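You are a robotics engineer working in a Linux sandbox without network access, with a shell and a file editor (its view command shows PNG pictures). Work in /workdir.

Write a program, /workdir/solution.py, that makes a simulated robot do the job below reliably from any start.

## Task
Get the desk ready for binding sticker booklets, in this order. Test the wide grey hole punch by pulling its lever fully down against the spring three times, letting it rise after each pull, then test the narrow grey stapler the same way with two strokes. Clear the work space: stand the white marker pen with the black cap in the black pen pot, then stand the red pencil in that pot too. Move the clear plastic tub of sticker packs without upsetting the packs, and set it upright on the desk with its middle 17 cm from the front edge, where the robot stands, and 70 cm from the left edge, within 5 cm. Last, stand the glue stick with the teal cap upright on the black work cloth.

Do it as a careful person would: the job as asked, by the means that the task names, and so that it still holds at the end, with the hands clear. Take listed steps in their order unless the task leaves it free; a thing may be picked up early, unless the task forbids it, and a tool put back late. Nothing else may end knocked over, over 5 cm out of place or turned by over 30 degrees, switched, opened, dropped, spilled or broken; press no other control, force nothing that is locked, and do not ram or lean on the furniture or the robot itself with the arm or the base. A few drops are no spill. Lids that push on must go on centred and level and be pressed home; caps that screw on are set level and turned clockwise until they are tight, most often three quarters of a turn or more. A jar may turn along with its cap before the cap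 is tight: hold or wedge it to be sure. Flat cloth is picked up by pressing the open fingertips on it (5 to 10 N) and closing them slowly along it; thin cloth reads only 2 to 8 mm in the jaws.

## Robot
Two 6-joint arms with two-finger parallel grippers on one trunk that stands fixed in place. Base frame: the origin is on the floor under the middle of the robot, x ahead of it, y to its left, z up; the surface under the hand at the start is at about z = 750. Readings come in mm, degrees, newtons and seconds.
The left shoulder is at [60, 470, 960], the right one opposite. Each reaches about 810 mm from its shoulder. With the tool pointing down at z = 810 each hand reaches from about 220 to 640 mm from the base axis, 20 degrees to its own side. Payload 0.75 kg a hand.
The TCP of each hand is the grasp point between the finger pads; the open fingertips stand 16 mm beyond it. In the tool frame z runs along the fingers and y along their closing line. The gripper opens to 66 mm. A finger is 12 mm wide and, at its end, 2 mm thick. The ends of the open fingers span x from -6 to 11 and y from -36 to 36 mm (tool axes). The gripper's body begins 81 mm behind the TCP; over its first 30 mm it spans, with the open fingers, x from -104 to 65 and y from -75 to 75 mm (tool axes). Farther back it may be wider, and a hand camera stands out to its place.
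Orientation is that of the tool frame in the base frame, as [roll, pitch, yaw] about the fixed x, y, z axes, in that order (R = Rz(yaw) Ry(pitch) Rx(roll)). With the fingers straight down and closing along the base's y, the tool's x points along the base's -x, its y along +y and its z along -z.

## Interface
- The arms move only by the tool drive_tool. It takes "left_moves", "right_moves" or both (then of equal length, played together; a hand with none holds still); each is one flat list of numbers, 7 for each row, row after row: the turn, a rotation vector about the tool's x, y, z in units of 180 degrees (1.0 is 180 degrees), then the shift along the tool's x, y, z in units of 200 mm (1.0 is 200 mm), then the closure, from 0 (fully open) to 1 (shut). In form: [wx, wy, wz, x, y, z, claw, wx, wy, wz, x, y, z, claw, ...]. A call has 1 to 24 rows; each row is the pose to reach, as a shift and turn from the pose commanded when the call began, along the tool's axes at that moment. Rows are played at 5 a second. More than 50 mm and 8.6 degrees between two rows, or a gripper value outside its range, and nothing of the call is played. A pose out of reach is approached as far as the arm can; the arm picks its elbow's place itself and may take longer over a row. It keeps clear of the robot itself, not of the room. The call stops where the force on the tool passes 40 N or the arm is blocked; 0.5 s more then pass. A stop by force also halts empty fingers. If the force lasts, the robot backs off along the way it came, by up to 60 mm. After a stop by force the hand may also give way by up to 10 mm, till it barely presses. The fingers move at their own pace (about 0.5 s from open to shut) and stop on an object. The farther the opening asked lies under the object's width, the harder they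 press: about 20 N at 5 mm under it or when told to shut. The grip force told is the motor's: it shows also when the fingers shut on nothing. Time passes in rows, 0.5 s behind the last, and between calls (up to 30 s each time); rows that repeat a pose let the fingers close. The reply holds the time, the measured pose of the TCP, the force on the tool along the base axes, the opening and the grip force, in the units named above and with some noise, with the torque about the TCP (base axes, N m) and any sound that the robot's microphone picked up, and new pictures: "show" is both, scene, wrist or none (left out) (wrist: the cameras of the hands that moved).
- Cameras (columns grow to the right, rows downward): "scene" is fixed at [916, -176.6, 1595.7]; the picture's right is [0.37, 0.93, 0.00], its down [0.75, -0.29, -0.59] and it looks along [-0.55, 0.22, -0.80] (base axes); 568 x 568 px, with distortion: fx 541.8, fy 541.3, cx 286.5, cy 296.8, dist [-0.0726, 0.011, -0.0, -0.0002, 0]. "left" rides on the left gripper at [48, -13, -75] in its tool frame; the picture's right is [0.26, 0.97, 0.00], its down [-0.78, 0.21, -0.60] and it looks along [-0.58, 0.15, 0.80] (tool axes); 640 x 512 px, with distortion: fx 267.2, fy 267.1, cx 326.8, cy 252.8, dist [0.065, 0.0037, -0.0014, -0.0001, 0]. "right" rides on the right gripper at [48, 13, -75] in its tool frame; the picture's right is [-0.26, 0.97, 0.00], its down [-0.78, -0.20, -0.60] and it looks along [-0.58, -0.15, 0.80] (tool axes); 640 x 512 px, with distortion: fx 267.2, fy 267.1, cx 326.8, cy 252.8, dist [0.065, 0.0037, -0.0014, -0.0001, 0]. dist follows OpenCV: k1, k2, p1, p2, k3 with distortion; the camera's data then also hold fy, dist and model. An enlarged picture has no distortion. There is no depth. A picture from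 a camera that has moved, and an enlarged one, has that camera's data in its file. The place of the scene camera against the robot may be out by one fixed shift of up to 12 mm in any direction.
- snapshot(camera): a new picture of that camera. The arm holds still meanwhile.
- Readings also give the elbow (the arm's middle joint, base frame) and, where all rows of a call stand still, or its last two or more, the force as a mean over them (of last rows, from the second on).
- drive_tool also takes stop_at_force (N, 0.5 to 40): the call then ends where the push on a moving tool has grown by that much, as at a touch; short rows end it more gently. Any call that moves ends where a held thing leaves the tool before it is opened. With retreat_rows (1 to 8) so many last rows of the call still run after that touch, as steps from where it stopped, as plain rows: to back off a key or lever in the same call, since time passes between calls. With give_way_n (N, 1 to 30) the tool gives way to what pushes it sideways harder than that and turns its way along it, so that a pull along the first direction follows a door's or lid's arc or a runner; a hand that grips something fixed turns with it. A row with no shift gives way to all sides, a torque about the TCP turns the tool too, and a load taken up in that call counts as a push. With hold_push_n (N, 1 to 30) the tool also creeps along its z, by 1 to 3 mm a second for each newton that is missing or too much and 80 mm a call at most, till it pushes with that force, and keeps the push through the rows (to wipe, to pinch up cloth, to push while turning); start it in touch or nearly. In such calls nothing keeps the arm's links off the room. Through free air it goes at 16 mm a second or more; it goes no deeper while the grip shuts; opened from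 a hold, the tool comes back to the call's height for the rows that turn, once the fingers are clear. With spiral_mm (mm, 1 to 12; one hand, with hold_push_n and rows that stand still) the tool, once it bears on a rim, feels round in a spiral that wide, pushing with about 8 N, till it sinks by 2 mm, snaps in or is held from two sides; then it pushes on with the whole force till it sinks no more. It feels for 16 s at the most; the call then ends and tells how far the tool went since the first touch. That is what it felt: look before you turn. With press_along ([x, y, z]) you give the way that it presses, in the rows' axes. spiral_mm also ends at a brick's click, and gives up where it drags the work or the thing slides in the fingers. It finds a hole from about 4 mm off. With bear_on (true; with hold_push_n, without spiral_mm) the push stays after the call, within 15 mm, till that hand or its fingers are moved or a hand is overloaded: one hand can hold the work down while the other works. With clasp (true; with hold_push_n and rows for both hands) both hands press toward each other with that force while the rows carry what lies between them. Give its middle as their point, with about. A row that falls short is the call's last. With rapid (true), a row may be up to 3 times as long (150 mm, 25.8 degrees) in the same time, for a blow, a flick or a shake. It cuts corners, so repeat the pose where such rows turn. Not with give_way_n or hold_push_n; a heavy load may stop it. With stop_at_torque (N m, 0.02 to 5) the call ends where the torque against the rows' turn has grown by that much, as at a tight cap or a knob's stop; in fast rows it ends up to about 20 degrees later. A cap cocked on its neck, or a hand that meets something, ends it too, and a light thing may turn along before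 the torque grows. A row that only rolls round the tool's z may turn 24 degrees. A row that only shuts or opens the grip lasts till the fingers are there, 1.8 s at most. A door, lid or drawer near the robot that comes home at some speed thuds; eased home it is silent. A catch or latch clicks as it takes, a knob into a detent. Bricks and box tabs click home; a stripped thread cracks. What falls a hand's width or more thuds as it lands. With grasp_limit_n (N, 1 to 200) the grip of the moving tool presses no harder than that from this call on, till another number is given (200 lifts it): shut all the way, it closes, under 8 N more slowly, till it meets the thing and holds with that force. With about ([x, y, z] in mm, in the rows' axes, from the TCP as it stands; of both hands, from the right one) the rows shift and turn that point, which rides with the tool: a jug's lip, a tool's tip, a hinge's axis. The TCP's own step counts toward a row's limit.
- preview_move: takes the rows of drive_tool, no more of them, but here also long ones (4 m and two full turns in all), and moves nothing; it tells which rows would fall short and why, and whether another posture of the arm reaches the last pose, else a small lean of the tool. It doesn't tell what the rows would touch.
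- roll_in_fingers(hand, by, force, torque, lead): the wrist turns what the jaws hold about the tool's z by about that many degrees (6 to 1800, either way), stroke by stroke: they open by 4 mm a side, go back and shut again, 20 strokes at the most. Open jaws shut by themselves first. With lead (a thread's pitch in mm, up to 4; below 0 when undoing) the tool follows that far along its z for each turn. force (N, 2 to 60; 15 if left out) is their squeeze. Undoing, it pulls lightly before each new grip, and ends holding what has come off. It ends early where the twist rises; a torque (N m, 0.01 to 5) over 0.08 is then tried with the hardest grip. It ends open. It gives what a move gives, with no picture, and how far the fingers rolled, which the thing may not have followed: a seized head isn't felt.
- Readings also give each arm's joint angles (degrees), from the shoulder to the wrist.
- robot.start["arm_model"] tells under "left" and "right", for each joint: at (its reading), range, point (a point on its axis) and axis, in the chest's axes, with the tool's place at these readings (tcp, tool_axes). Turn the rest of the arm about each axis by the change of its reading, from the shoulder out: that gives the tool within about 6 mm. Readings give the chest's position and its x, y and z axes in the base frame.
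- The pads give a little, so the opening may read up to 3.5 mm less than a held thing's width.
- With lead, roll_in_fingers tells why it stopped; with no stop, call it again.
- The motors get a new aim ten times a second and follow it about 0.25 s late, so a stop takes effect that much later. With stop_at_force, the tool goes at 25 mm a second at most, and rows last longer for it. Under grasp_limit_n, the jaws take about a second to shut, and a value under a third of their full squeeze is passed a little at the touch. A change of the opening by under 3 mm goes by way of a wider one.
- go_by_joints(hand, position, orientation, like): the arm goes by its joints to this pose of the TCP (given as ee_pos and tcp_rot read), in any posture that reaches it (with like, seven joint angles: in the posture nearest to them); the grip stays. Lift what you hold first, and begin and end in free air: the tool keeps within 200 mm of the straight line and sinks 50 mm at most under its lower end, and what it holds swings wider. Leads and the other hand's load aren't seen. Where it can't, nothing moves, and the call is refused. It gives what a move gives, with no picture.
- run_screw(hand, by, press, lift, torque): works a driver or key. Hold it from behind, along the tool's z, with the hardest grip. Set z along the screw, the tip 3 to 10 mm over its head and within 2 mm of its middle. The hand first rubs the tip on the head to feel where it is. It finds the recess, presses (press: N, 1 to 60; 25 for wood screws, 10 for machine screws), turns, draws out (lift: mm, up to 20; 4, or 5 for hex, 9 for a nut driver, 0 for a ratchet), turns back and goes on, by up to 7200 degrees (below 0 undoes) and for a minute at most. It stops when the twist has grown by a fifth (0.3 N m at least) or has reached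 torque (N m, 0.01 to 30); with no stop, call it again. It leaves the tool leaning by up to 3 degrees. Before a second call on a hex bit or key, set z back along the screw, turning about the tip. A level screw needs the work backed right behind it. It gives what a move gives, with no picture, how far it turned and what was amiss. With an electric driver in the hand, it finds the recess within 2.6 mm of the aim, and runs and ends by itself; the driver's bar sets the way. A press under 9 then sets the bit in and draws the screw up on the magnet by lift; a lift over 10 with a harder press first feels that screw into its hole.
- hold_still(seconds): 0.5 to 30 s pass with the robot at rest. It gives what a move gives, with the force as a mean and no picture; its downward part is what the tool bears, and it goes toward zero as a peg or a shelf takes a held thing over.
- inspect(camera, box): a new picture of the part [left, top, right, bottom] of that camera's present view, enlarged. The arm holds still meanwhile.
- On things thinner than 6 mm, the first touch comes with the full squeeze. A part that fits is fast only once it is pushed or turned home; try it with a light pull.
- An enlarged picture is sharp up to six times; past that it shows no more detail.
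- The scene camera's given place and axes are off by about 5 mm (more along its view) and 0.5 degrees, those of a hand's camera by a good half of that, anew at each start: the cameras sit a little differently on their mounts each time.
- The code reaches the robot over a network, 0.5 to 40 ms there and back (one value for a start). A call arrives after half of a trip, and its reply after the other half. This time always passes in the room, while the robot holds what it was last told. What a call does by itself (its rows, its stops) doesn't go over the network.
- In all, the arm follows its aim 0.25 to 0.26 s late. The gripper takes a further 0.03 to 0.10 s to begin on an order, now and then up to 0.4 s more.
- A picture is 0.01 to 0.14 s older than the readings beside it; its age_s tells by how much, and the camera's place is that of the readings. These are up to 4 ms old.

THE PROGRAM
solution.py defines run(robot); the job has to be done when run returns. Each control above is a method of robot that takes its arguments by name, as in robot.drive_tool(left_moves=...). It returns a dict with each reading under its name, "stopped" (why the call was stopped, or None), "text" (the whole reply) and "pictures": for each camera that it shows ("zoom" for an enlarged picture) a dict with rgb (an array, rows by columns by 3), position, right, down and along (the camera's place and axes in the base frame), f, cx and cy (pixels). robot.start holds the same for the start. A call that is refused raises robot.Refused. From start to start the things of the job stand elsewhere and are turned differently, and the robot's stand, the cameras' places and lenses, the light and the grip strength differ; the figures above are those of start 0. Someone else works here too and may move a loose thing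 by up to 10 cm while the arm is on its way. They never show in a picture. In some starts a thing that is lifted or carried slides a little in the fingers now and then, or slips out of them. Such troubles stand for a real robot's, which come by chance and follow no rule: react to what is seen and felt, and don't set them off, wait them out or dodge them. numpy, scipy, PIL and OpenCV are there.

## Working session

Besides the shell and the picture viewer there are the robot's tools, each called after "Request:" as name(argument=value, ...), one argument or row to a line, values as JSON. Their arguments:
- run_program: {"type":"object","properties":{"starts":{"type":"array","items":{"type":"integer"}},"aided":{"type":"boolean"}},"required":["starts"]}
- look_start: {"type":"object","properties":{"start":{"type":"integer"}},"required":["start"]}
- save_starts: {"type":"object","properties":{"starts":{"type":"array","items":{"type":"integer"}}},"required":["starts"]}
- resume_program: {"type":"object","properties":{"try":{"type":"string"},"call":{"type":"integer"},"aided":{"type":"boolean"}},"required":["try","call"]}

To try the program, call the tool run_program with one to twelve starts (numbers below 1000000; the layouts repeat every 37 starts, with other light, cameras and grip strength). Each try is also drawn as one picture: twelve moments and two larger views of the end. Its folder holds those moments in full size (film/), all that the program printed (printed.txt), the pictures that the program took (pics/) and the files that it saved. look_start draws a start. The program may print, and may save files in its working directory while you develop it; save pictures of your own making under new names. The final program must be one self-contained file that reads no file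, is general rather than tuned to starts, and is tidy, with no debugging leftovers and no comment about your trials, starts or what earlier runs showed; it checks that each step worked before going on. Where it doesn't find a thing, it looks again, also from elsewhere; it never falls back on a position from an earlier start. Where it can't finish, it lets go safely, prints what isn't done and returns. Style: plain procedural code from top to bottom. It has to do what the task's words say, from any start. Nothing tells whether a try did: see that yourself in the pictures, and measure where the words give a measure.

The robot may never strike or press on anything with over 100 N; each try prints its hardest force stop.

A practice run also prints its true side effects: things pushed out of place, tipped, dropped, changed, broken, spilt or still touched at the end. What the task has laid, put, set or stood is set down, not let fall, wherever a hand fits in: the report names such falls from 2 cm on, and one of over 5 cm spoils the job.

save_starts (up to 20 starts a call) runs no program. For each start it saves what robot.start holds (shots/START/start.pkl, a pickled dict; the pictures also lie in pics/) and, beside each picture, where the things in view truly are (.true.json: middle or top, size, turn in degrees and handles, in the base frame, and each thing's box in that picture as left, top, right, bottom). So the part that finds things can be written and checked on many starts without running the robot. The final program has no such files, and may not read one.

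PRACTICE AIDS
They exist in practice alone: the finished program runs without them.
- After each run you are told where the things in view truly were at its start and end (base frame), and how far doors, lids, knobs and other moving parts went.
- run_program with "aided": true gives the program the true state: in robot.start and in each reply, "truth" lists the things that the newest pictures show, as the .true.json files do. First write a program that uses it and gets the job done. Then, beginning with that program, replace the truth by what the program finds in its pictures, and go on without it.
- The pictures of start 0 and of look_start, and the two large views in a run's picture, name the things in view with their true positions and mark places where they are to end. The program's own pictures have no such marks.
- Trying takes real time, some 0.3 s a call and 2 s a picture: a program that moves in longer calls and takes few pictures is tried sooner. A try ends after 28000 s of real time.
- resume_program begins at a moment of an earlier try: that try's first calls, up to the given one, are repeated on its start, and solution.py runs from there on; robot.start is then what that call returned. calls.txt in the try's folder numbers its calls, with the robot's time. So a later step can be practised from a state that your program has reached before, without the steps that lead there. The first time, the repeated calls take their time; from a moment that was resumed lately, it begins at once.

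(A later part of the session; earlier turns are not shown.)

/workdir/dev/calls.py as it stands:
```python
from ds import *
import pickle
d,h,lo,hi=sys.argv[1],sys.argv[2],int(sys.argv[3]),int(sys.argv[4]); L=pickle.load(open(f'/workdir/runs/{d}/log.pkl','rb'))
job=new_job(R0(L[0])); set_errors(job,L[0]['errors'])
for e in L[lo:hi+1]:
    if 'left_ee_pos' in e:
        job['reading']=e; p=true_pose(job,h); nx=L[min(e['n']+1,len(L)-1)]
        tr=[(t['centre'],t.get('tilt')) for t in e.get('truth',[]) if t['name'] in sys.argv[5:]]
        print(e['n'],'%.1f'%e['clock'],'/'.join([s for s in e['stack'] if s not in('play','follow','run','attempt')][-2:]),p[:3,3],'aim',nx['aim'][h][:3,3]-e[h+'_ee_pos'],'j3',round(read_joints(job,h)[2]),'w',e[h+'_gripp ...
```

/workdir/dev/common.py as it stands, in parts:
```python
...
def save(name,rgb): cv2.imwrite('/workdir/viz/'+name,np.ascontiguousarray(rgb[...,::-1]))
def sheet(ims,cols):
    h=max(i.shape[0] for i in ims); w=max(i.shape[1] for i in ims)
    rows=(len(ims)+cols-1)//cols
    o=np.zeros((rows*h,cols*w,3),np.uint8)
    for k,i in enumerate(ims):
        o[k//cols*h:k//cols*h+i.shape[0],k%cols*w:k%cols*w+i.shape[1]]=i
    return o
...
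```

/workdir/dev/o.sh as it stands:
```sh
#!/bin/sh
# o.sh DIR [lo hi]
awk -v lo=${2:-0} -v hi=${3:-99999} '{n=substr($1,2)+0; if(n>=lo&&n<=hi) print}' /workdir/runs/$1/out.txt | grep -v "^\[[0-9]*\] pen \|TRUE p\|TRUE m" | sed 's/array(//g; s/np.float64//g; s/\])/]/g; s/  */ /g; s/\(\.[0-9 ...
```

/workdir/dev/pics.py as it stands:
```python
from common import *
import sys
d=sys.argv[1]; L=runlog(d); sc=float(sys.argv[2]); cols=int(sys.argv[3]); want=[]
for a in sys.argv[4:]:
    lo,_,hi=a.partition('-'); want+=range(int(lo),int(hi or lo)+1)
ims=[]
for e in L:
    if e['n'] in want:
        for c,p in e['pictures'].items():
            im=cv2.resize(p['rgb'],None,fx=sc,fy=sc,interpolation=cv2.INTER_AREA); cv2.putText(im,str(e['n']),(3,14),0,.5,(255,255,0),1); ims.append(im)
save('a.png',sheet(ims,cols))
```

Request:
run_program(
  starts=[31,6,0,9,5,26,14,22],
  aided=true,
)

```text
start 31: the program ran to its end; ended at 524 s after 251 calls; force stops 0; side effects: none; picture: runs/011_start31/film.png
truly, at the start (base frame, mm): hole punch lever middle [330.0, -110.0, 808.0], turned to -0.0 degrees (shut 0.0, open 16.0); stapler arm middle [360.0, 69.0, 791.0], turned to -0.0 degrees (shut 0.0, open 9.0); marker pen middle [422.0, 254.0, 759.0], turned -84.0 degrees; pen pot top [614.0, 359.0, 754.0], turned 38.0 degrees; pencil middle [308.0, 229.0, 754.0], turned -101.0 degrees; sticker tub middle [639.0, 77.0, 783.0], turned -135.0 degrees; desk front strip top [275.0, 50.0, 750.0], turned -90.0 degrees; glue stick middle [369.0, -204.0, 798.0], turned -143.0 degrees; work cloth middle [567.0, -239.0, 751.0]; hole punch middle [340.0, -110.0, 769.0], turned -90.0 degrees; stapler middle [360.0, 70.0, 766.0], turned -90.0 degrees; checked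 sticker pack middle [606.0, 90.0, 776.0], turned -135.0 degrees; pebble sticker pack middle [628.0, 52.0, 781.0], turned -135.0 degrees; rosy sticker pack middle [640.0, 37.0, 787.0], turned -135.0 degrees; pencil middle [619.0, 327.0, 839.0], turned 100.0 degrees; landscape sticker pack middle [643.0, 44.0, 786.0], turned -135.0 degrees
truly, at the end (base frame, mm): hole punch lever middle [333.0, -110.0, 808.0], turned to -0.0 degrees (shut 0.0, open 16.0); stapler arm middle [360.0, 68.0, 791.0], turned to -0.0 degrees (shut 0.0, open 9.0); marker pen middle [598.0, 380.0, 821.0], turned -36.0 degrees; pen pot top [614.0, 359.0, 754.0], turned 38.0 degrees; pencil middle [599.0, 357.0, 825.0], turned 9.0 degrees; sticker tub middle [326.0, 255.0, 783.0], turned -150.0 degrees; desk front strip top [275.0, 50.0, 750.0], turned -90.0 degrees; glue stick middle [481.0, -365.0, 800.0], turned -149.0 degrees; work cloth middle [567.0, -239.0, 751.0]; pond sticker pack middle [309.0, 304.0, 771.0], turned -150.0 degrees; moon sticker pack middle [335.0, 306.0, 774.0], turned -150.0 degrees; lilac sticker pack middle [307.0, 303.0, 770.0], turned -150.0 degrees; night sticker pack middle [308.0, 300.0, 770.0], turned -150.0 degrees; tulip sticker pack middle [309.0, 293.0, 774.0], turned -150.0 degrees; letter sheet middle [530.0, -815.0, 750.0]; rosebud sticker pack middle [306.0, 288.0, 775.0], turned -150.0 degrees
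truly, parts that move: hole punch lever turns from 0 (shut) to 16 (open) degrees: -0 at the start, -0 to 16 on the way, -0 at the end; stapler arm turns from 0 (shut) to 9 (open) degrees: -0 at the start, -0 to 9 on the way, -0 at the end; pen case lid turns from 0 (shut) to 115 (open) degrees: -0 at the start, -0 to -0 on the way, -0 at the end

start 6: the program ran to its end; ended at 646 s after 334 calls; force stops 0; side effects: none; picture: runs/011_start6/film.png
truly, at the start (base frame, mm): hole punch lever middle [330.0, -310.0, 808.0], turned to -0.0 degrees (shut 0.0, open 16.0); stapler arm middle [360.0, -131.0, 791.0], turned to -0.0 degrees (shut 0.0, open 9.0); marker pen middle [468.0, -88.0, 759.0], turned 81.0 degrees; pen pot top [612.0, 134.0, 754.0], turned -88.0 degrees; pencil middle [318.0, 105.0, 754.0], turned 124.0 degrees; sticker tub middle [639.0, -123.0, 783.0], turned -135.0 degrees; desk front strip top [275.0, -150.0, 750.0], turned -90.0 degrees; glue stick middle [355.0, -410.0, 798.0], turned 153.0 degrees; work cloth middle [567.0, -439.0, 751.0]; hole punch middle [340.0, -310.0, 769.0], turned -90.0 degrees; pencil middle [584.0, 148.0, 839.0], turned -26.0 degrees; pen middle [588.0, 118.0, 825.0], turned 32.0 degrees; stapler middle [360.0, -130.0, 766.0], turned -90.0 degrees; pen middle [612.0, 106.0, 825.0], turned 94.0 degrees; marker pen middle [614.0, 151.0, 821.0], turned 19.0 degrees; pencil middle [640.0, 119.0, 839.0], turned 153.0 degrees
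truly, at the end (base frame, mm): hole punch lever middle [334.0, -310.0, 808.0], turned to -0.0 degrees (shut 0.0, open 16.0); stapler arm middle [359.0, -134.0, 791.0], turned to -0.0 degrees (shut 0.0, open 9.0); marker pen middle [614.0, 129.0, 822.0], turned -79.0 degrees; pen pot top [612.0, 134.0, 754.0], turned -88.0 degrees; pencil middle [632.0, 152.0, 840.0], turned -28.0 degrees; sticker tub middle [336.0, 51.0, 783.0], turned -144.0 degrees; desk front strip top [275.0, -150.0, 750.0], turned -90.0 degrees; glue stick middle [482.0, -568.0, 800.0], turned 148.0 degrees; work cloth middle [567.0, -439.0, 751.0]; hole punch middle [344.0, -310.0, 769.0], turned -90.0 degrees
truly, parts that move: hole punch lever turns from 0 (shut) to 16 (open) degrees: -0 at the start, -0 to 16 on the way, -0 at the end; stapler arm turns from 0 (shut) to 9 (open) degrees: -0 at the start, -0 to 9 on the way, -0 at the end; pen case lid turns from 0 (shut) to 115 (open) degrees: -0 at the start, -0 to -0 on the way, -0 at the end

start 0: the program ran to its end; ended at 730 s after 334 calls; force stops 1, the hardest at 40 N; side effects: none; picture: runs/011_start0/film.png
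truly, at the start (base frame, mm): hole punch lever middle [330.0, -60.0, 808.0], turned to -0.0 degrees (shut 0.0, open 16.0); stapler arm middle [360.0, 119.0, 791.0], turned to -0.0 degrees (shut 0.0, open 9.0); marker pen middle [421.0, 214.0, 759.0], turned -102.0 degrees; pen pot top [524.0, 351.0, 754.0], turned -131.0 degrees; pencil middle [325.0, 366.0, 754.0], turned -59.0 degrees; sticker tub middle [639.0, 127.0, 783.0], turned -135.0 degrees; desk front strip top [275.0, 100.0, 750.0], turned -90.0 degrees; glue stick middle [332.0, -181.0, 798.0], turned 101.0 degrees; work cloth middle [567.0, -189.0, 751.0]; hole punch middle [340.0, -60.0, 769.0], turned -90.0 degrees; stapler middle [360.0, 120.0, 766.0], turned -90.0 degrees; pen middle [505.0, 331.0, 825.0], turned 51.0 degrees; pencil middle [534.0, 321.0, 839.0], turned 110.0 degrees; pen middle [496.0, 355.0, 825.0], turned -11.0 degrees; pencil middle [513.0, 381.0, 839.0], turned -69.0 degrees; pen middle [551.0, 345.0, 825.0], turned 165.0 degrees
truly, at the end (base frame, mm): hole punch lever middle [332.0, -60.0, 808.0], turned to -0.0 degrees (shut 0.0, open 16.0); stapler arm middle [360.0, 118.0, 791.0], turned to -0.0 degrees (shut 0.0, open 9.0); marker pen middle [521.0, 353.0, 822.0], turned -121.0 degrees; pen pot top [524.0, 351.0, 754.0], turned -131.0 degrees; pencil middle [532.0, 332.0, 827.0], turned 157.0 degrees; sticker tub middle [533.0, 151.0, 783.0], turned -136.0 degrees; desk front strip top [275.0, 100.0, 750.0], turned -90.0 degrees; glue stick middle [332.0, -181.0, 798.0], turned 101.0 degrees; work cloth middle [567.0, -189.0, 751.0]; pencil middle [513.0, 381.0, 839.0], turned -68.0 degrees; pen middle [497.0, 358.0, 825.0], turned -27.0 degrees; letter sheet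 middle [530.0, -765.0, 750.0]; marker pen middle [538.0, 363.0, 822.0], turned -114.0 degrees; pen middle [507.0, 329.0, 825.0], turned 70.0 degrees; pencil middle [534.0, 321.0, 839.0], turned 112.0 degrees; pen middle [551.0, 345.0, 825.0], turned 165.0 degrees
truly, parts that move: hole punch lever turns from 0 (shut) to 16 (open) degrees: -0 at the start, -0 to 16 on the way, -0 at the end; stapler arm turns from 0 (shut) to 9 (open) degrees: -0 at the start, -0 to 9 on the way, -0 at the end; pen case lid turns from 0 (shut) to 115 (open) degrees: -0 at the start, -0 to -0 on the way, -0 at the end

start 9: the program ran to its end; ended at 634 s after 316 calls; force stops 0; side effects: none; picture: runs/011_start9/film.png
truly, at the start (base frame, mm): hole punch lever middle [330.0, -110.0, 808.0], turned to -0.0 degrees (shut 0.0, open 16.0); stapler arm middle [360.0, 69.0, 791.0], turned to -0.0 degrees (shut 0.0, open 9.0); marker pen middle [465.0, 105.0, 759.0], turned 92.0 degrees; pen pot top [561.0, 287.0, 754.0], turned 101.0 degrees; pencil middle [381.0, 303.0, 754.0], turned -137.0 degrees; sticker tub middle [639.0, 77.0, 783.0], turned -135.0 degrees; desk front strip top [275.0, 50.0, 750.0], turned -90.0 degrees; glue stick middle [356.0, -218.0, 798.0], turned -61.0 degrees; work cloth middle [567.0, -239.0, 751.0]; hole punch middle [340.0, -110.0, 769.0], turned -90.0 degrees; stapler middle [360.0, 70.0, 766.0], turned -90.0 degrees; pencil middle [531.0, 297.0, 839.0], turned -18.0 degrees; pen middle [539.0, 269.0, 825.0], turned 37.0 degrees; marker pen middle [562.0, 270.0, 821.0], turned -153.0 degrees; pen middle [557.0, 315.0, 825.0], turned -77.0 degrees; pencil middle [591.0, 277.0, 839.0], turned 163.0 degrees
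truly, at the end (base frame, mm): hole punch lever middle [333.0, -110.0, 808.0], turned to -0.0 degrees (shut 0.0, open 16.0); stapler arm middle [360.0, 68.0, 791.0], turned to -0.0 degrees (shut 0.0, open 9.0); marker pen middle [557.0, 291.0, 822.0], turned 63.0 degrees; pen pot top [561.0, 287.0, 754.0], turned 101.0 degrees; pencil middle [530.0, 283.0, 839.0], turned -63.0 degrees; sticker tub middle [322.0, 253.0, 783.0], turned -144.0 degrees; desk front strip top [275.0, 50.0, 750.0], turned -90.0 degrees; glue stick middle [477.0, -367.0, 800.0], turned -58.0 degrees; work cloth middle [567.0, -239.0, 751.0]; moon sticker pack middle [328.0, 304.0, 774.0], turned -144.0 degrees; pond sticker pack middle [301.0, 301.0, 769.0], turned -144.0 degrees; letter sheet middle [530.0, -815.0, 750.0]; lilac sticker pack middle [300.0, 299.0, 768.0], turned -144.0 degrees; night sticker pack middle [301.0, 295.0, 770.0], turned -144.0 degrees; tulip sticker pack middle [303.0, 288.0, 775.0], turned -144.0 degrees; rosebud sticker pack middle [301.0, 283.0, 776.0], turned -144.0 degrees
truly, parts that move: hole punch lever turns from 0 (shut) to 16 (open) degrees: -0 at the start, -0 to 16 on the way, -0 at the end; stapler arm turns from 0 (shut) to 9 (open) degrees: -0 at the start, -0 to 9 on the way, -0 at the end; pen case lid turns from 0 (shut) to 115 (open) degrees: -0 at the start, -0 to -0 on the way, -0 at the end

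start 5: the program ran to its end; ended at 747 s after 361 calls; force stops 1, the hardest at 40 N; side effects: none; picture: runs/011_start5/film.png
truly, at the start (base frame, mm): hole punch lever middle [280.0, -160.0, 808.0], turned to -0.0 degrees (shut 0.0, open 16.0); stapler arm middle [310.0, 19.0, 791.0], turned to -0.0 degrees (shut 0.0, open 9.0); marker pen middle [346.0, 199.0, 759.0], turned -114.0 degrees; pen pot top [495.0, 313.0, 754.0], turned 82.0 degrees; pencil middle [321.0, 325.0, 754.0], turned 4.0 degrees; sticker tub middle [589.0, 27.0, 783.0], turned -135.0 degrees; desk front strip top [225.0, 0.0, 750.0], turned -90.0 degrees; glue stick middle [340.0, -280.0, 798.0], turned 54.0 degrees; work cloth middle [517.0, -289.0, 751.0]; hole punch middle [290.0, -160.0, 769.0], turned -90.0 degrees; pen middle [469.0, 303.0, 825.0], turned 18.0 degrees; stapler middle [310.0, 20.0, 766.0], turned -90.0 degrees; pencil middle [470.0, 333.0, 839.0], turned -37.0 degrees; pencil middle [520.0, 294.0, 839.0], turned 144.0 degrees; marker pen middle [491.0, 297.0, 821.0], turned -172.0 degrees; pen middle [500.0, 341.0, 825.0], turned -96.0 degrees
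truly, at the end (base frame, mm): hole punch lever middle [285.0, -159.0, 808.0], turned to -0.0 degrees (shut 0.0, open 16.0); stapler arm middle [310.0, 18.0, 791.0], turned to -0.0 degrees (shut 0.0, open 9.0); marker pen middle [480.0, 334.0, 822.0], turned 18.0 degrees; pen pot top [493.0, 312.0, 754.0], turned 81.0 degrees; pencil middle [489.0, 312.0, 840.0], turned -154.0 degrees; sticker tub middle [299.0, 200.0, 783.0], turned -178.0 degrees; desk front strip top [225.0, 0.0, 750.0], turned -90.0 degrees; glue stick middle [435.0, -416.0, 800.0], turned 53.0 degrees; work cloth middle [517.0, -289.0, 751.0]; letter sheet middle [480.0, -865.0, 750.0]; pencil middle [472.0, 308.0, 829.0], turned 35.0 degrees; pen middle [483.0, 321.0, 814.0], turned 29.0 degrees; index card middle [560.0, 790.0, 751.0], turned -90.0 degrees
truly, parts that move: hole punch lever turns from 0 (shut) to 16 (open) degrees: -0 at the start, -0 to 16 on the way, -0 at the end; stapler arm turns from 0 (shut) to 9 (open) degrees: -0 at the start, -0 to 9 on the way, -0 at the end; pen case lid turns from 0 (shut) to 115 (open) degrees: -0 at the start, -0 to -0 on the way, -0 at the end; resin lamp switch slides from 0 (shut) to 12 (open) mm: 0 at the start, 0 to 0 on the way, 0 at the end

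start 26: the program ran to its end; ended at 539 s after 249 calls; force stops 0; side effects: none; picture: runs/011_start26/film.png
truly, at the start (base frame, mm): hole punch lever middle [330.0, -310.0, 808.0], turned to -0.0 degrees (shut 0.0, open 16.0); stapler arm middle [360.0, -131.0, 791.0], turned to -0.0 degrees (shut 0.0, open 9.0); marker pen middle [469.0, -41.0, 759.0], turned 90.0 degrees; pen pot top [552.0, 153.0, 754.0], turned 140.0 degrees; pencil middle [339.0, 5.0, 754.0], turned -14.0 degrees; sticker tub middle [639.0, -123.0, 783.0], turned -135.0 degrees; desk front strip top [275.0, -150.0, 750.0], turned -90.0 degrees; glue stick middle [383.0, -419.0, 798.0], turned -64.0 degrees; work cloth middle [567.0, -439.0, 751.0]; pencil middle [522.0, 141.0, 839.0], turned 21.0 degrees; hole punch middle [340.0, -310.0, 769.0], turned -90.0 degrees; pen middle [547.0, 125.0, 825.0], turned 76.0 degrees; pen middle [531.0, 171.0, 825.0], turned -38.0 degrees; stapler middle [360.0, -130.0, 766.0], turned -90.0 degrees; marker pen middle [563.0, 141.0, 821.0], turned -113.0 degrees; pen middle [556.0, 181.0, 825.0], turned -100.0 degrees
truly, at the end (base frame, mm): hole punch lever middle [333.0, -310.0, 808.0], turned to -0.0 degrees (shut 0.0, open 16.0); stapler arm middle [360.0, -132.0, 791.0], turned to -0.0 degrees (shut 0.0, open 9.0); marker pen middle [572.0, 161.0, 821.0], turned -46.0 degrees; pen pot top [574.0, 166.0, 754.0], turned 149.0 degrees; pencil middle [339.0, 5.0, 754.0], turned -14.0 degrees; sticker tub middle [639.0, -123.0, 783.0], turned -135.0 degrees; desk front strip top [275.0, -150.0, 750.0], turned -90.0 degrees; glue stick middle [383.0, -419.0, 798.0], turned -64.0 degrees; work cloth middle [567.0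, -439.0, 751.0]; hole punch middle [344.0, -310.0, 769.0], turned -90.0 degrees
truly, parts that move: hole punch lever turns from 0 (shut) to 16 (open) degrees: -0 at the start, -0 to 16 on the way, -0 at the end; stapler arm turns from 0 (shut) to 9 (open) degrees: -0 at the start, -0 to 9 on the way, -0 at the end; pen case lid turns from 0 (shut) to 115 (open) degrees: -0 at the start, -0 to -0 on the way, -0 at the end

start 14: the program ran to its end; ended at 517 s after 257 calls; force stops 0; side effects: none; picture: runs/011_start14/film.png
truly, at the start (base frame, mm): hole punch lever middle [330.0, -110.0, 808.0], turned to -0.0 degrees (shut 0.0, open 16.0); stapler arm middle [360.0, 69.0, 791.0], turned to -0.0 degrees (shut 0.0, open 9.0); marker pen middle [451.0, 136.0, 759.0], turned -116.0 degrees; pen pot top [655.0, 343.0, 754.0], turned -104.0 degrees; pencil middle [273.0, 333.0, 754.0], turned 57.0 degrees; sticker tub middle [639.0, 77.0, 783.0], turned -135.0 degrees; desk front strip top [275.0, 50.0, 750.0], turned -90.0 degrees; glue stick middle [395.0, -210.0, 798.0], turned -134.0 degrees; work cloth middle [567.0, -239.0, 751.0]; hole punch middle [340.0, -110.0, 769.0], turned -90.0 degrees; stapler middle [360.0, 70.0, 766.0], turned -90.0 degrees; pen middle [628.0, 334.0, 825.0], turned 16.0 degrees; pencil middle [632.0, 365.0, 839.0], turned -42.0 degrees; pen middle [647.0, 316.0, 825.0], turned 78.0 degrees; checked sticker pack middle [606.0, 90.0, 776.0], turned -135.0 degrees; pond sticker pack middle [610.0, 121.0, 769.0], turned -135.0 degrees
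truly, at the end (base frame, mm): hole punch lever middle [332.0, -110.0, 808.0], turned to -0.0 degrees (shut 0.0, open 16.0); stapler arm middle [360.0, 68.0, 791.0], turned to -0.0 degrees (shut 0.0, open 9.0); marker pen middle [664.0, 319.0, 821.0], turned 11.0 degrees; pen pot top [655.0, 343.0, 754.0], turned -104.0 degrees; pencil middle [658.0, 333.0, 840.0], turned 115.0 degrees; sticker tub middle [320.0, 256.0, 783.0], turned -179.0 degrees; desk front strip top [275.0, 50.0, 750.0], turned -90.0 degrees; glue stick middle [483.0, -364.0, 800.0], turned -126.0 degrees; work cloth middle [567.0, -239.0, 751.0]; index card middle [490.0, 840.0, 751.0], turned -87.0 degrees; pond sticker pack middle [330.0, 307.0, 769.0], turned -179.0 degrees; lilac sticker pack middle [328.0, 306.0, 768.0], turned -179.0 degrees; night sticker pack middle [327.0, 302.0, 770.0], turned -179.0 degrees; tulip sticker pack middle [325.0, 295.0, 775.0], turned -179.0 degrees; letter sheet middle [530.0, -815.0, 750.0]; rosebud sticker pack middle [320.0, 292.0, 776.0], turned -179.0 degrees
truly, parts that move: hole punch lever turns from 0 (shut) to 16 (open) degrees: -0 at the start, -0 to 16 on the way, -0 at the end; stapler arm turns from 0 (shut) to 9 (open) degrees: -0 at the start, -0 to 9 on the way, -0 at the end; pen case lid turns from 0 (shut) to 115 (open) degrees: -0 at the start, -0 to -0 on the way, -0 at the end

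start 22: the program ran to its end; ended at 541 s after 263 calls; force stops 0; side effects: none; picture: runs/011_start22/film.png
truly, at the start (base frame, mm): hole punch lever middle [330.0, -110.0, 808.0], turned to -0.0 degrees (shut 0.0, open 16.0); stapler arm middle [360.0, 69.0, 791.0], turned to -0.0 degrees (shut 0.0, open 9.0); marker pen middle [422.0, 169.0, 759.0], turned 88.0 degrees; pen pot top [585.0, 340.0, 754.0], turned -30.0 degrees; pencil middle [287.0, 230.0, 754.0], turned 17.0 degrees; sticker tub middle [639.0, 77.0, 783.0], turned -135.0 degrees; desk front strip top [275.0, 50.0, 750.0], turned -90.0 degrees; glue stick middle [388.0, -242.0, 798.0], turned 133.0 degrees; work cloth middle [567.0, -239.0, 751.0]; hole punch middle [340.0, -110.0, 769.0], turned -90.0 degrees; pencil middle [558.0, 324.0, 839.0], turned 32.0 degrees; stapler middle [360.0, 70.0, 766.0], turned -90.0 degrees; pen middle [586.0, 311.0, 825.0], turned 90.0 degrees; marker pen middle [572.0, 350.0, 821.0], turned 77.0 degrees; pen middle [609.0, 325.0, 825.0], turned 152.0 degrees; pen middle [586.0, 368.0, 825.0], turned -94.0 degrees
truly, at the end (base frame, mm): hole punch lever middle [334.0, -109.0, 808.0], turned to -0.0 degrees (shut 0.0, open 16.0); stapler arm middle [360.0, 68.0, 791.0], turned to -0.0 degrees (shut 0.0, open 9.0); marker pen middle [594.0, 360.0, 821.0], turned 8.0 degrees; pen pot top [585.0, 340.0, 754.0], turned -29.0 degrees; pencil middle [566.0, 357.0, 840.0], turned -170.0 degrees; sticker tub middle [312.0, 256.0, 783.0], turned -138.0 degrees; desk front strip top [275.0, 50.0, 750.0], turned -90.0 degrees; glue stick middle [487.0, -368.0, 800.0], turned 128.0 degrees; work cloth middle [567.0, -239.0,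 751.0]; moon sticker pack middle [311.0, 308.0, 774.0], turned -138.0 degrees; pond sticker pack middle [285.0, 301.0, 771.0], turned -138.0 degrees; index card middle [490.0, 840.0, 751.0], turned -87.0 degrees; lilac sticker pack middle [284.0, 299.0, 770.0], turned -138.0 degrees; night sticker pack middle [285.0, 297.0, 770.0], turned -138.0 degrees; tulip sticker pack middle [288.0, 290.0, 774.0], turned -138.0 degrees; letter sheet middle [530.0, -815.0, 750.0]
truly, parts that move: hole punch lever turns from 0 (shut) to 16 (open) degrees: -0 at the start, -0 to 16 on the way, -0 at the end; stapler arm turns from 0 (shut) to 9 (open) degrees: -0 at the start, -0 to 9 on the way, -0 at the end; pen case lid turns from 0 (shut) to 115 (open) degrees: -0 at the start, -0 to -0 on the way, -0 at the end; resin lamp switch slides from 0 (shut) to 12 (open) mm: 0 at the start, 0 to 0 on the way, 0 at the end
```

```bash
cd /workdir; grep -H "Trouble\|done\|Error" runs/011*/out.txt | cut -c10-150; echo; dev/o.sh 011_start26 150 | cut -c1-170 | head -40
```

```text
start0/out.txt:[127] Trouble: the marker is not in the fingers.
start0/out.txt:[241] Trouble: the tub is not in the fingers.
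start0/out.txt:[258] Trouble: the tub is not in the fingers.
start0/out.txt:[275] Trouble: the tub is not in the fingers.
start0/out.txt:[292] Trouble: the tub is not in the fingers.
start0/out.txt:[311] Trouble: the tub is not in the fingers.
start0/out.txt:[332] Trouble: the fingers did not get round the tub.
start0/out.txt:[334] Not done: moving the tub, standing the glue stick on the cloth.
start14/out.txt:[257] All done.
start22/out.txt:[263] All done.
start26/out.txt:[182] Trouble: the fingers did not get round the pencil.
start26/out.txt:[195] Trouble: the fingers did not get round the pencil.
start26/out.txt:[208] Trouble: the fingers did not get round the pencil.
start26/out.txt:[221] Trouble: the fingers did not get round the pencil.
start26/out.txt:[234] Trouble: the fingers did not get round the pencil.
start26/out.txt:[247] Trouble: the fingers did not get round the pencil.
start26/out.txt:[249] Not done: standing the pencil in the pen pot, moving the tub, standing the glue stick on the cloth.
start31/out.txt:[251] All done.
start5/out.txt:[137] Trouble: the left arm was stopped on its way.
start5/out.txt:[361] All done.
start6/out.txt:[109] Trouble: the fingers did not get round the marker.
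start6/out.txt:[334] All done.
start9/out.txt:[316] All done.

[152] held True [4.8] [7.5] ([-0. , 0.4, -0.5], [ 1.2, -0.8, -0.6]) tip [576.2 162.7 902. ] axis [0.9 0. ]
[152] at [ 2.8 0.3 -1. ] [-11.2, 4.5, -0.8]
[158] held True [3.8] [8.3] ([-0. , -0.1, 0.1], [-0.1, 0.1, 0.3]) tip [573.2 162.6 848.7] axis [-0.1 -0.1]
[158] at [-0.2 0.2 0.7] [18.9, -9.8, 0.0]
[159] stage [-0. -0.8 71.4] [4.4, -2.0, 7.3]
[160] stage [-0.7 -0.4 43. ] [4.4, -1.0, 6.4]
[161] bottom [ 0. 0.4 19.4] [3.0, -1.0, 5.2]
[170] fit ['pen pot'] [572. 166.5 750. ] 0 [0.89, 0.3, 0.51, 0.46]
[170] top red [ 14.3 -29. 138.2] [ -5. 4.1 -56.9] 1.02
[170] top -1.0 [ -2.3 -5.9 138.3] [ 0.6 1.4 -57.3] 0.71
[178] fit ['pencil'] [340.1 5.7 754. ] 167 [0.91, 0.72, 0.69, 0.91]
[182] Trouble: the fingers did not get round the pencil.
[191] fit ['pencil'] [340.7 5.8 754. ] 167 [0.91, 0.74, 0.69, 0.91]
[195] Trouble: the fingers did not get round the pencil.
[204] fit ['pencil'] [340.8 5.8 754. ] 167 [0.9, 0.84, 0.69, 0.9]
[208] Trouble: the fingers did not get round the pencil.
[217] fit ['pencil'] [340.9 5.8 754. ] 167 [0.91, 0.83, 0.7, 0.91]
[221] Trouble: the fingers did not get round the pencil.
[230] fit ['pencil'] [340.7 5.7 754. ] 167 [0.91, 0.83, 0.69, 0.91]
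[234] Trouble: the fingers did not get round the pencil.
[243] fit ['pencil'] [341.5 5.7 754. ] 167 [0.91, 0.84, 0.69, 0.91]
[247] Trouble: the fingers did not get round the pencil.
[249] Not done: standing the pencil in the pen pot, moving the tub, standing the glue stick on the cloth.
```

```bash
cd /workdir/dev; python3 calls.py 011_start26 left 175 183 | cut -c1-170; python3 calls.py 011_start6 right 102 110 | cut -c1-170; python3 calls.py 011_start6 left 102 110 | cut -c1-170|tail -3; ./o.sh 011_start0 215 260 | cut -c1-170;  python3 calls.py 011_start0 left 232 242 "sticker tub"| cut -c1-190; python3 pics.py 011_start26 0.6 4 177-178; cp ../viz/a.png ../viz/b.png; python3 pics.py 011_start0 0.6 4 229-259; python3 -c "
import cv2,numpy as np
from common import *
save('a.png',sheet([cv2.imread('/workdir/viz/'+f)[...,::-1][:345] for f in('b.png','a.png')],1))"
```

```text
175 361.2 approach/travel [454.  386.  951.6] aim [ 4.  -3.3  0. ] j3 104 w 65.9 F [-12.6, 5.9, -0.3] 
176 365.8 approach/travel [268.1  16.2 828. ] aim [-0.2 -2.3 -5.2] j3 98 w 65.9 F [-2.1, 9.5, 4.8] 
179 368.2 take/set_fingers [268.1  15.7 828.1] aim [-0.1 -1.8 -5.3] j3 98 w 28.1 F [-0.8, 8.2, 3.9] 
180 369.3 take/move [270.5  19.  799.2] aim [  2.9   0.5 -22.4] j3 98 w 28.1 F [-0.9, -2.9, 5.8] 
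181 370.2 move/settle [270.5  19.2 798.7] aim [  5.2   3.2 -39. ] j3 98 w 28.1 F [0.1, -2.4, 6.1] 
182 372.2 take/move [269.6  19.3 798.1] aim [  5.5   3.8 -52.7] j3 98 w 28.1 F [-1.5, 2.2, 5.3] 
183 376.9 park/travel [459.8 397.1 980.6] aim [ -2.4  10.7 -39.4] j3 98 w 28.1 F [1.9, -0.1, -7.3] 
102 224.5 take/move [ 475.8 -100.4  784.8] aim [-3.5 -1.  -6.7] j3 58 w 38.3 F [5.0, 4.5, 5.0] 
103 225.8 move/settle [ 475.5 -100.4  784.1] aim [-7.6 -1.5 -9.7] j3 58 w 38.3 F [14.8, 11.7, 8.8] 
104 227.1 move/settle [471.  -99.6 783.6] aim [ -7.2  -3.2 -12.2] j3 59 w 37.7 F [8.8, 8.0, 10.5] 
105 228.5 move/settle [470.  -99.3 784. ] aim [ -3.   -2.6 -12.2] j3 59 w 37.8 F [-17.3, -15.8, 9.3] 
106 229.8 move/settle [ 474.7 -100.2  784.2] aim [ -5.3  -2.9 -15.4] j3 58 w 38.2 F [-15.5, -14.3, 13.3] 
107 231.1 move/settle [ 474.3 -100.2  784.1] aim [-10.9  -5.  -20.3] j3 58 w 37.7 F [-0.3, -0.3, 14.7] 
108 232.5 move/settle [471.9 -99.7 783.8] aim [-11.2  -6.3 -23. ] j3 58 w 37.9 F [9.6, 9.5, 18.3] 
109 234.6 take/move [ 478.6 -100.   783.5] aim [-18.   -7.6 -39.4] j3 58 w 37.8 F [5.6, 3.2, 27.9] 
110 238.5 park/travel [ 496.5 -439.8  970.9] aim [-3.3 -5.2  7.1] j3 83 w 38.1 F [19.0, 2.4, -0.1] 
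108 232.5 move/settle [ 287.5  623.6 1048.1] aim [1.2 0.6 5.5] j3 111 w 66.1 F [0.6, 0.3, -0.4] 
109 234.6 take/move [ 287.5  623.6 1048.1] aim [1.2 0.6 5.5] j3 111 w 66.1 F [-0.6, 0.8, 0.3] 
110 238.5 park/travel [ 287.5  623.6 1048.1] aim [1.2 0.6 5.5] j3 111 w 66.1 F [-0.2, -0.2, 0.4] 
[217] fit ['tub'] [632. 124.7 750. ] 45 [1.0, 0.48, 0.44, 1.0]
[217] off [ 310.2 -175.5 0. ]
[217] TRUE sticker tub [639.0, 127.0, 783.0] yaw -135.0 tilt 0 [750.0, 816.0]
[222] fit ['tub'] [632.2 124.7 750. ] 45 [0.85, 0.42, 0.38, 0.85]
[227] pulled [-89.2 45.3 0. ] [-74.9 38.6 0. ] 5.48 None [15.1, -8.0, -7.2]
[233] fit ['tub'] [554.9 161.6 750. ] 43 [0.85, 0.42, 0.36, 0.85]
[233] way left 16 32 2235 gap 0 end 11.85 120 reach 494
[233] way left 16 32 2228 gap 0 end 11.85 120 reach 520
[233] way left 16 32 2273 gap -1 end 11.85 120 reach 506
[233] way left 16 32 2365 gap -1 end 13.41 120 reach 531
[233] way left 80 25 428 gap 20 end 3.36 -18 reach 494
[238] take tub ([-0.1, 0.1, -0.2], [ 0.3, -0.2, -0.3]) 2.1 [-1.7, 0.4, 7.3]
[240] lifted [-2.7 1.5 -8.7] [3.5, -2.7, -14.8]
[240] TRUE sticker tub [557.0, 167.0, 846.0] yaw -136.0 tilt 7 [804.0, 887.0]
[241] Trouble: the tub is not in the fingers.
[248] fit ['tub'] [464.4 199.8 750. ] 44 [0.52, 0.41, 0.39, 0.39]
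[248] off [ 142.5 -100.3 0. ]
[248] TRUE sticker tub [487.0, 181.0, 812.0] yaw -135.0 tilt 30 [746.0, 877.0]
[253] fit ['tub'] [464.6 199.7 750. ] 44 [0.43, 0.36, 0.35, 0.43]
[253] way left 16 35 4831 gap -16 end 9.98 120 reach 522
[253] way left 16 36 4832 gap -16 end 9.98 120 reach 501
[253] way left 16 33 4833 gap -16 end 9.98 120 reach 525
[253] way left 16 31 5894 gap -16 end 12.00 120 reach 530
[253] way left 80 15 1494 gap -9 end 2.80 -24 reach 397
[258] take tub ([-0.3, 0.2, -0.1], [ 0.8, -0.6, -0.8]) 0.1 [-2.3, 1.9, 7.1]
[258] Trouble: the tub is not in the fingers.
234 504.4 carry_tub/travel [506.1 215.3 863.6] aim [-2.6  0.3 -4.8] j3 77 w 65.9 F [-6.1, 3.1, 1.8]  ([561.0, 164.0, 783.0], 0)
235 505.7 take/set_fingers [505.6 214.9 863.2] aim [-2.1  0.7 -4.4] j3 77 w 24.3 F [0.4, 0.4, 3.9]  ([561.0, 164.0, 783.0], 0)
236 507.4 take/move [504.3 214.4 842.8] aim [-1.6  1.6 -5.5] j3 79 w 24.3 F [2.4, -2.3, 4.2]  ([561.0, 164.0, 783.0], 0)
237 511.2 take/move [505.3 215.4 794.8] aim [-2.2  1.5 -6.2] j3 80 w 24.3 F [1.7, -1.2, 5.6]  ([561.0, 164.0, 783.0], 0)
238 512.5 take/set_fingers [505.3 215.4 794.3] aim [-2.2  1.5 -5.7] j3 81 w 2.1 F [-1.7, 0.4, 7.3]  ([560.0, 165.0, 783.0], 0)
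239 517.7 carry_tub/move [502.5 216.6 865.3] aim [ 6.9 -2.8 31.8] j3 77 w 3.5 F [3.5, -2.7, -14.8]  ([557.0, 167.0, 846.0], 7)
241 521.0 move_tub/carry_tub [438.6 216.4 876.5] aim [ 0.5 -2.7 15.3] j3 94 w 8.1 F [18.0, -9.7, -6.0]  ([485.0, 182.0, 811.0], 27)
242 522.3 release/set_fingers [437.4 213.8 880.3] aim [ 1.7 -0.1 11.5] j3 94 w 24.0 F [15.1, -10.0, -2.0]  ([487.0, 181.0, 812.0], 30)
```

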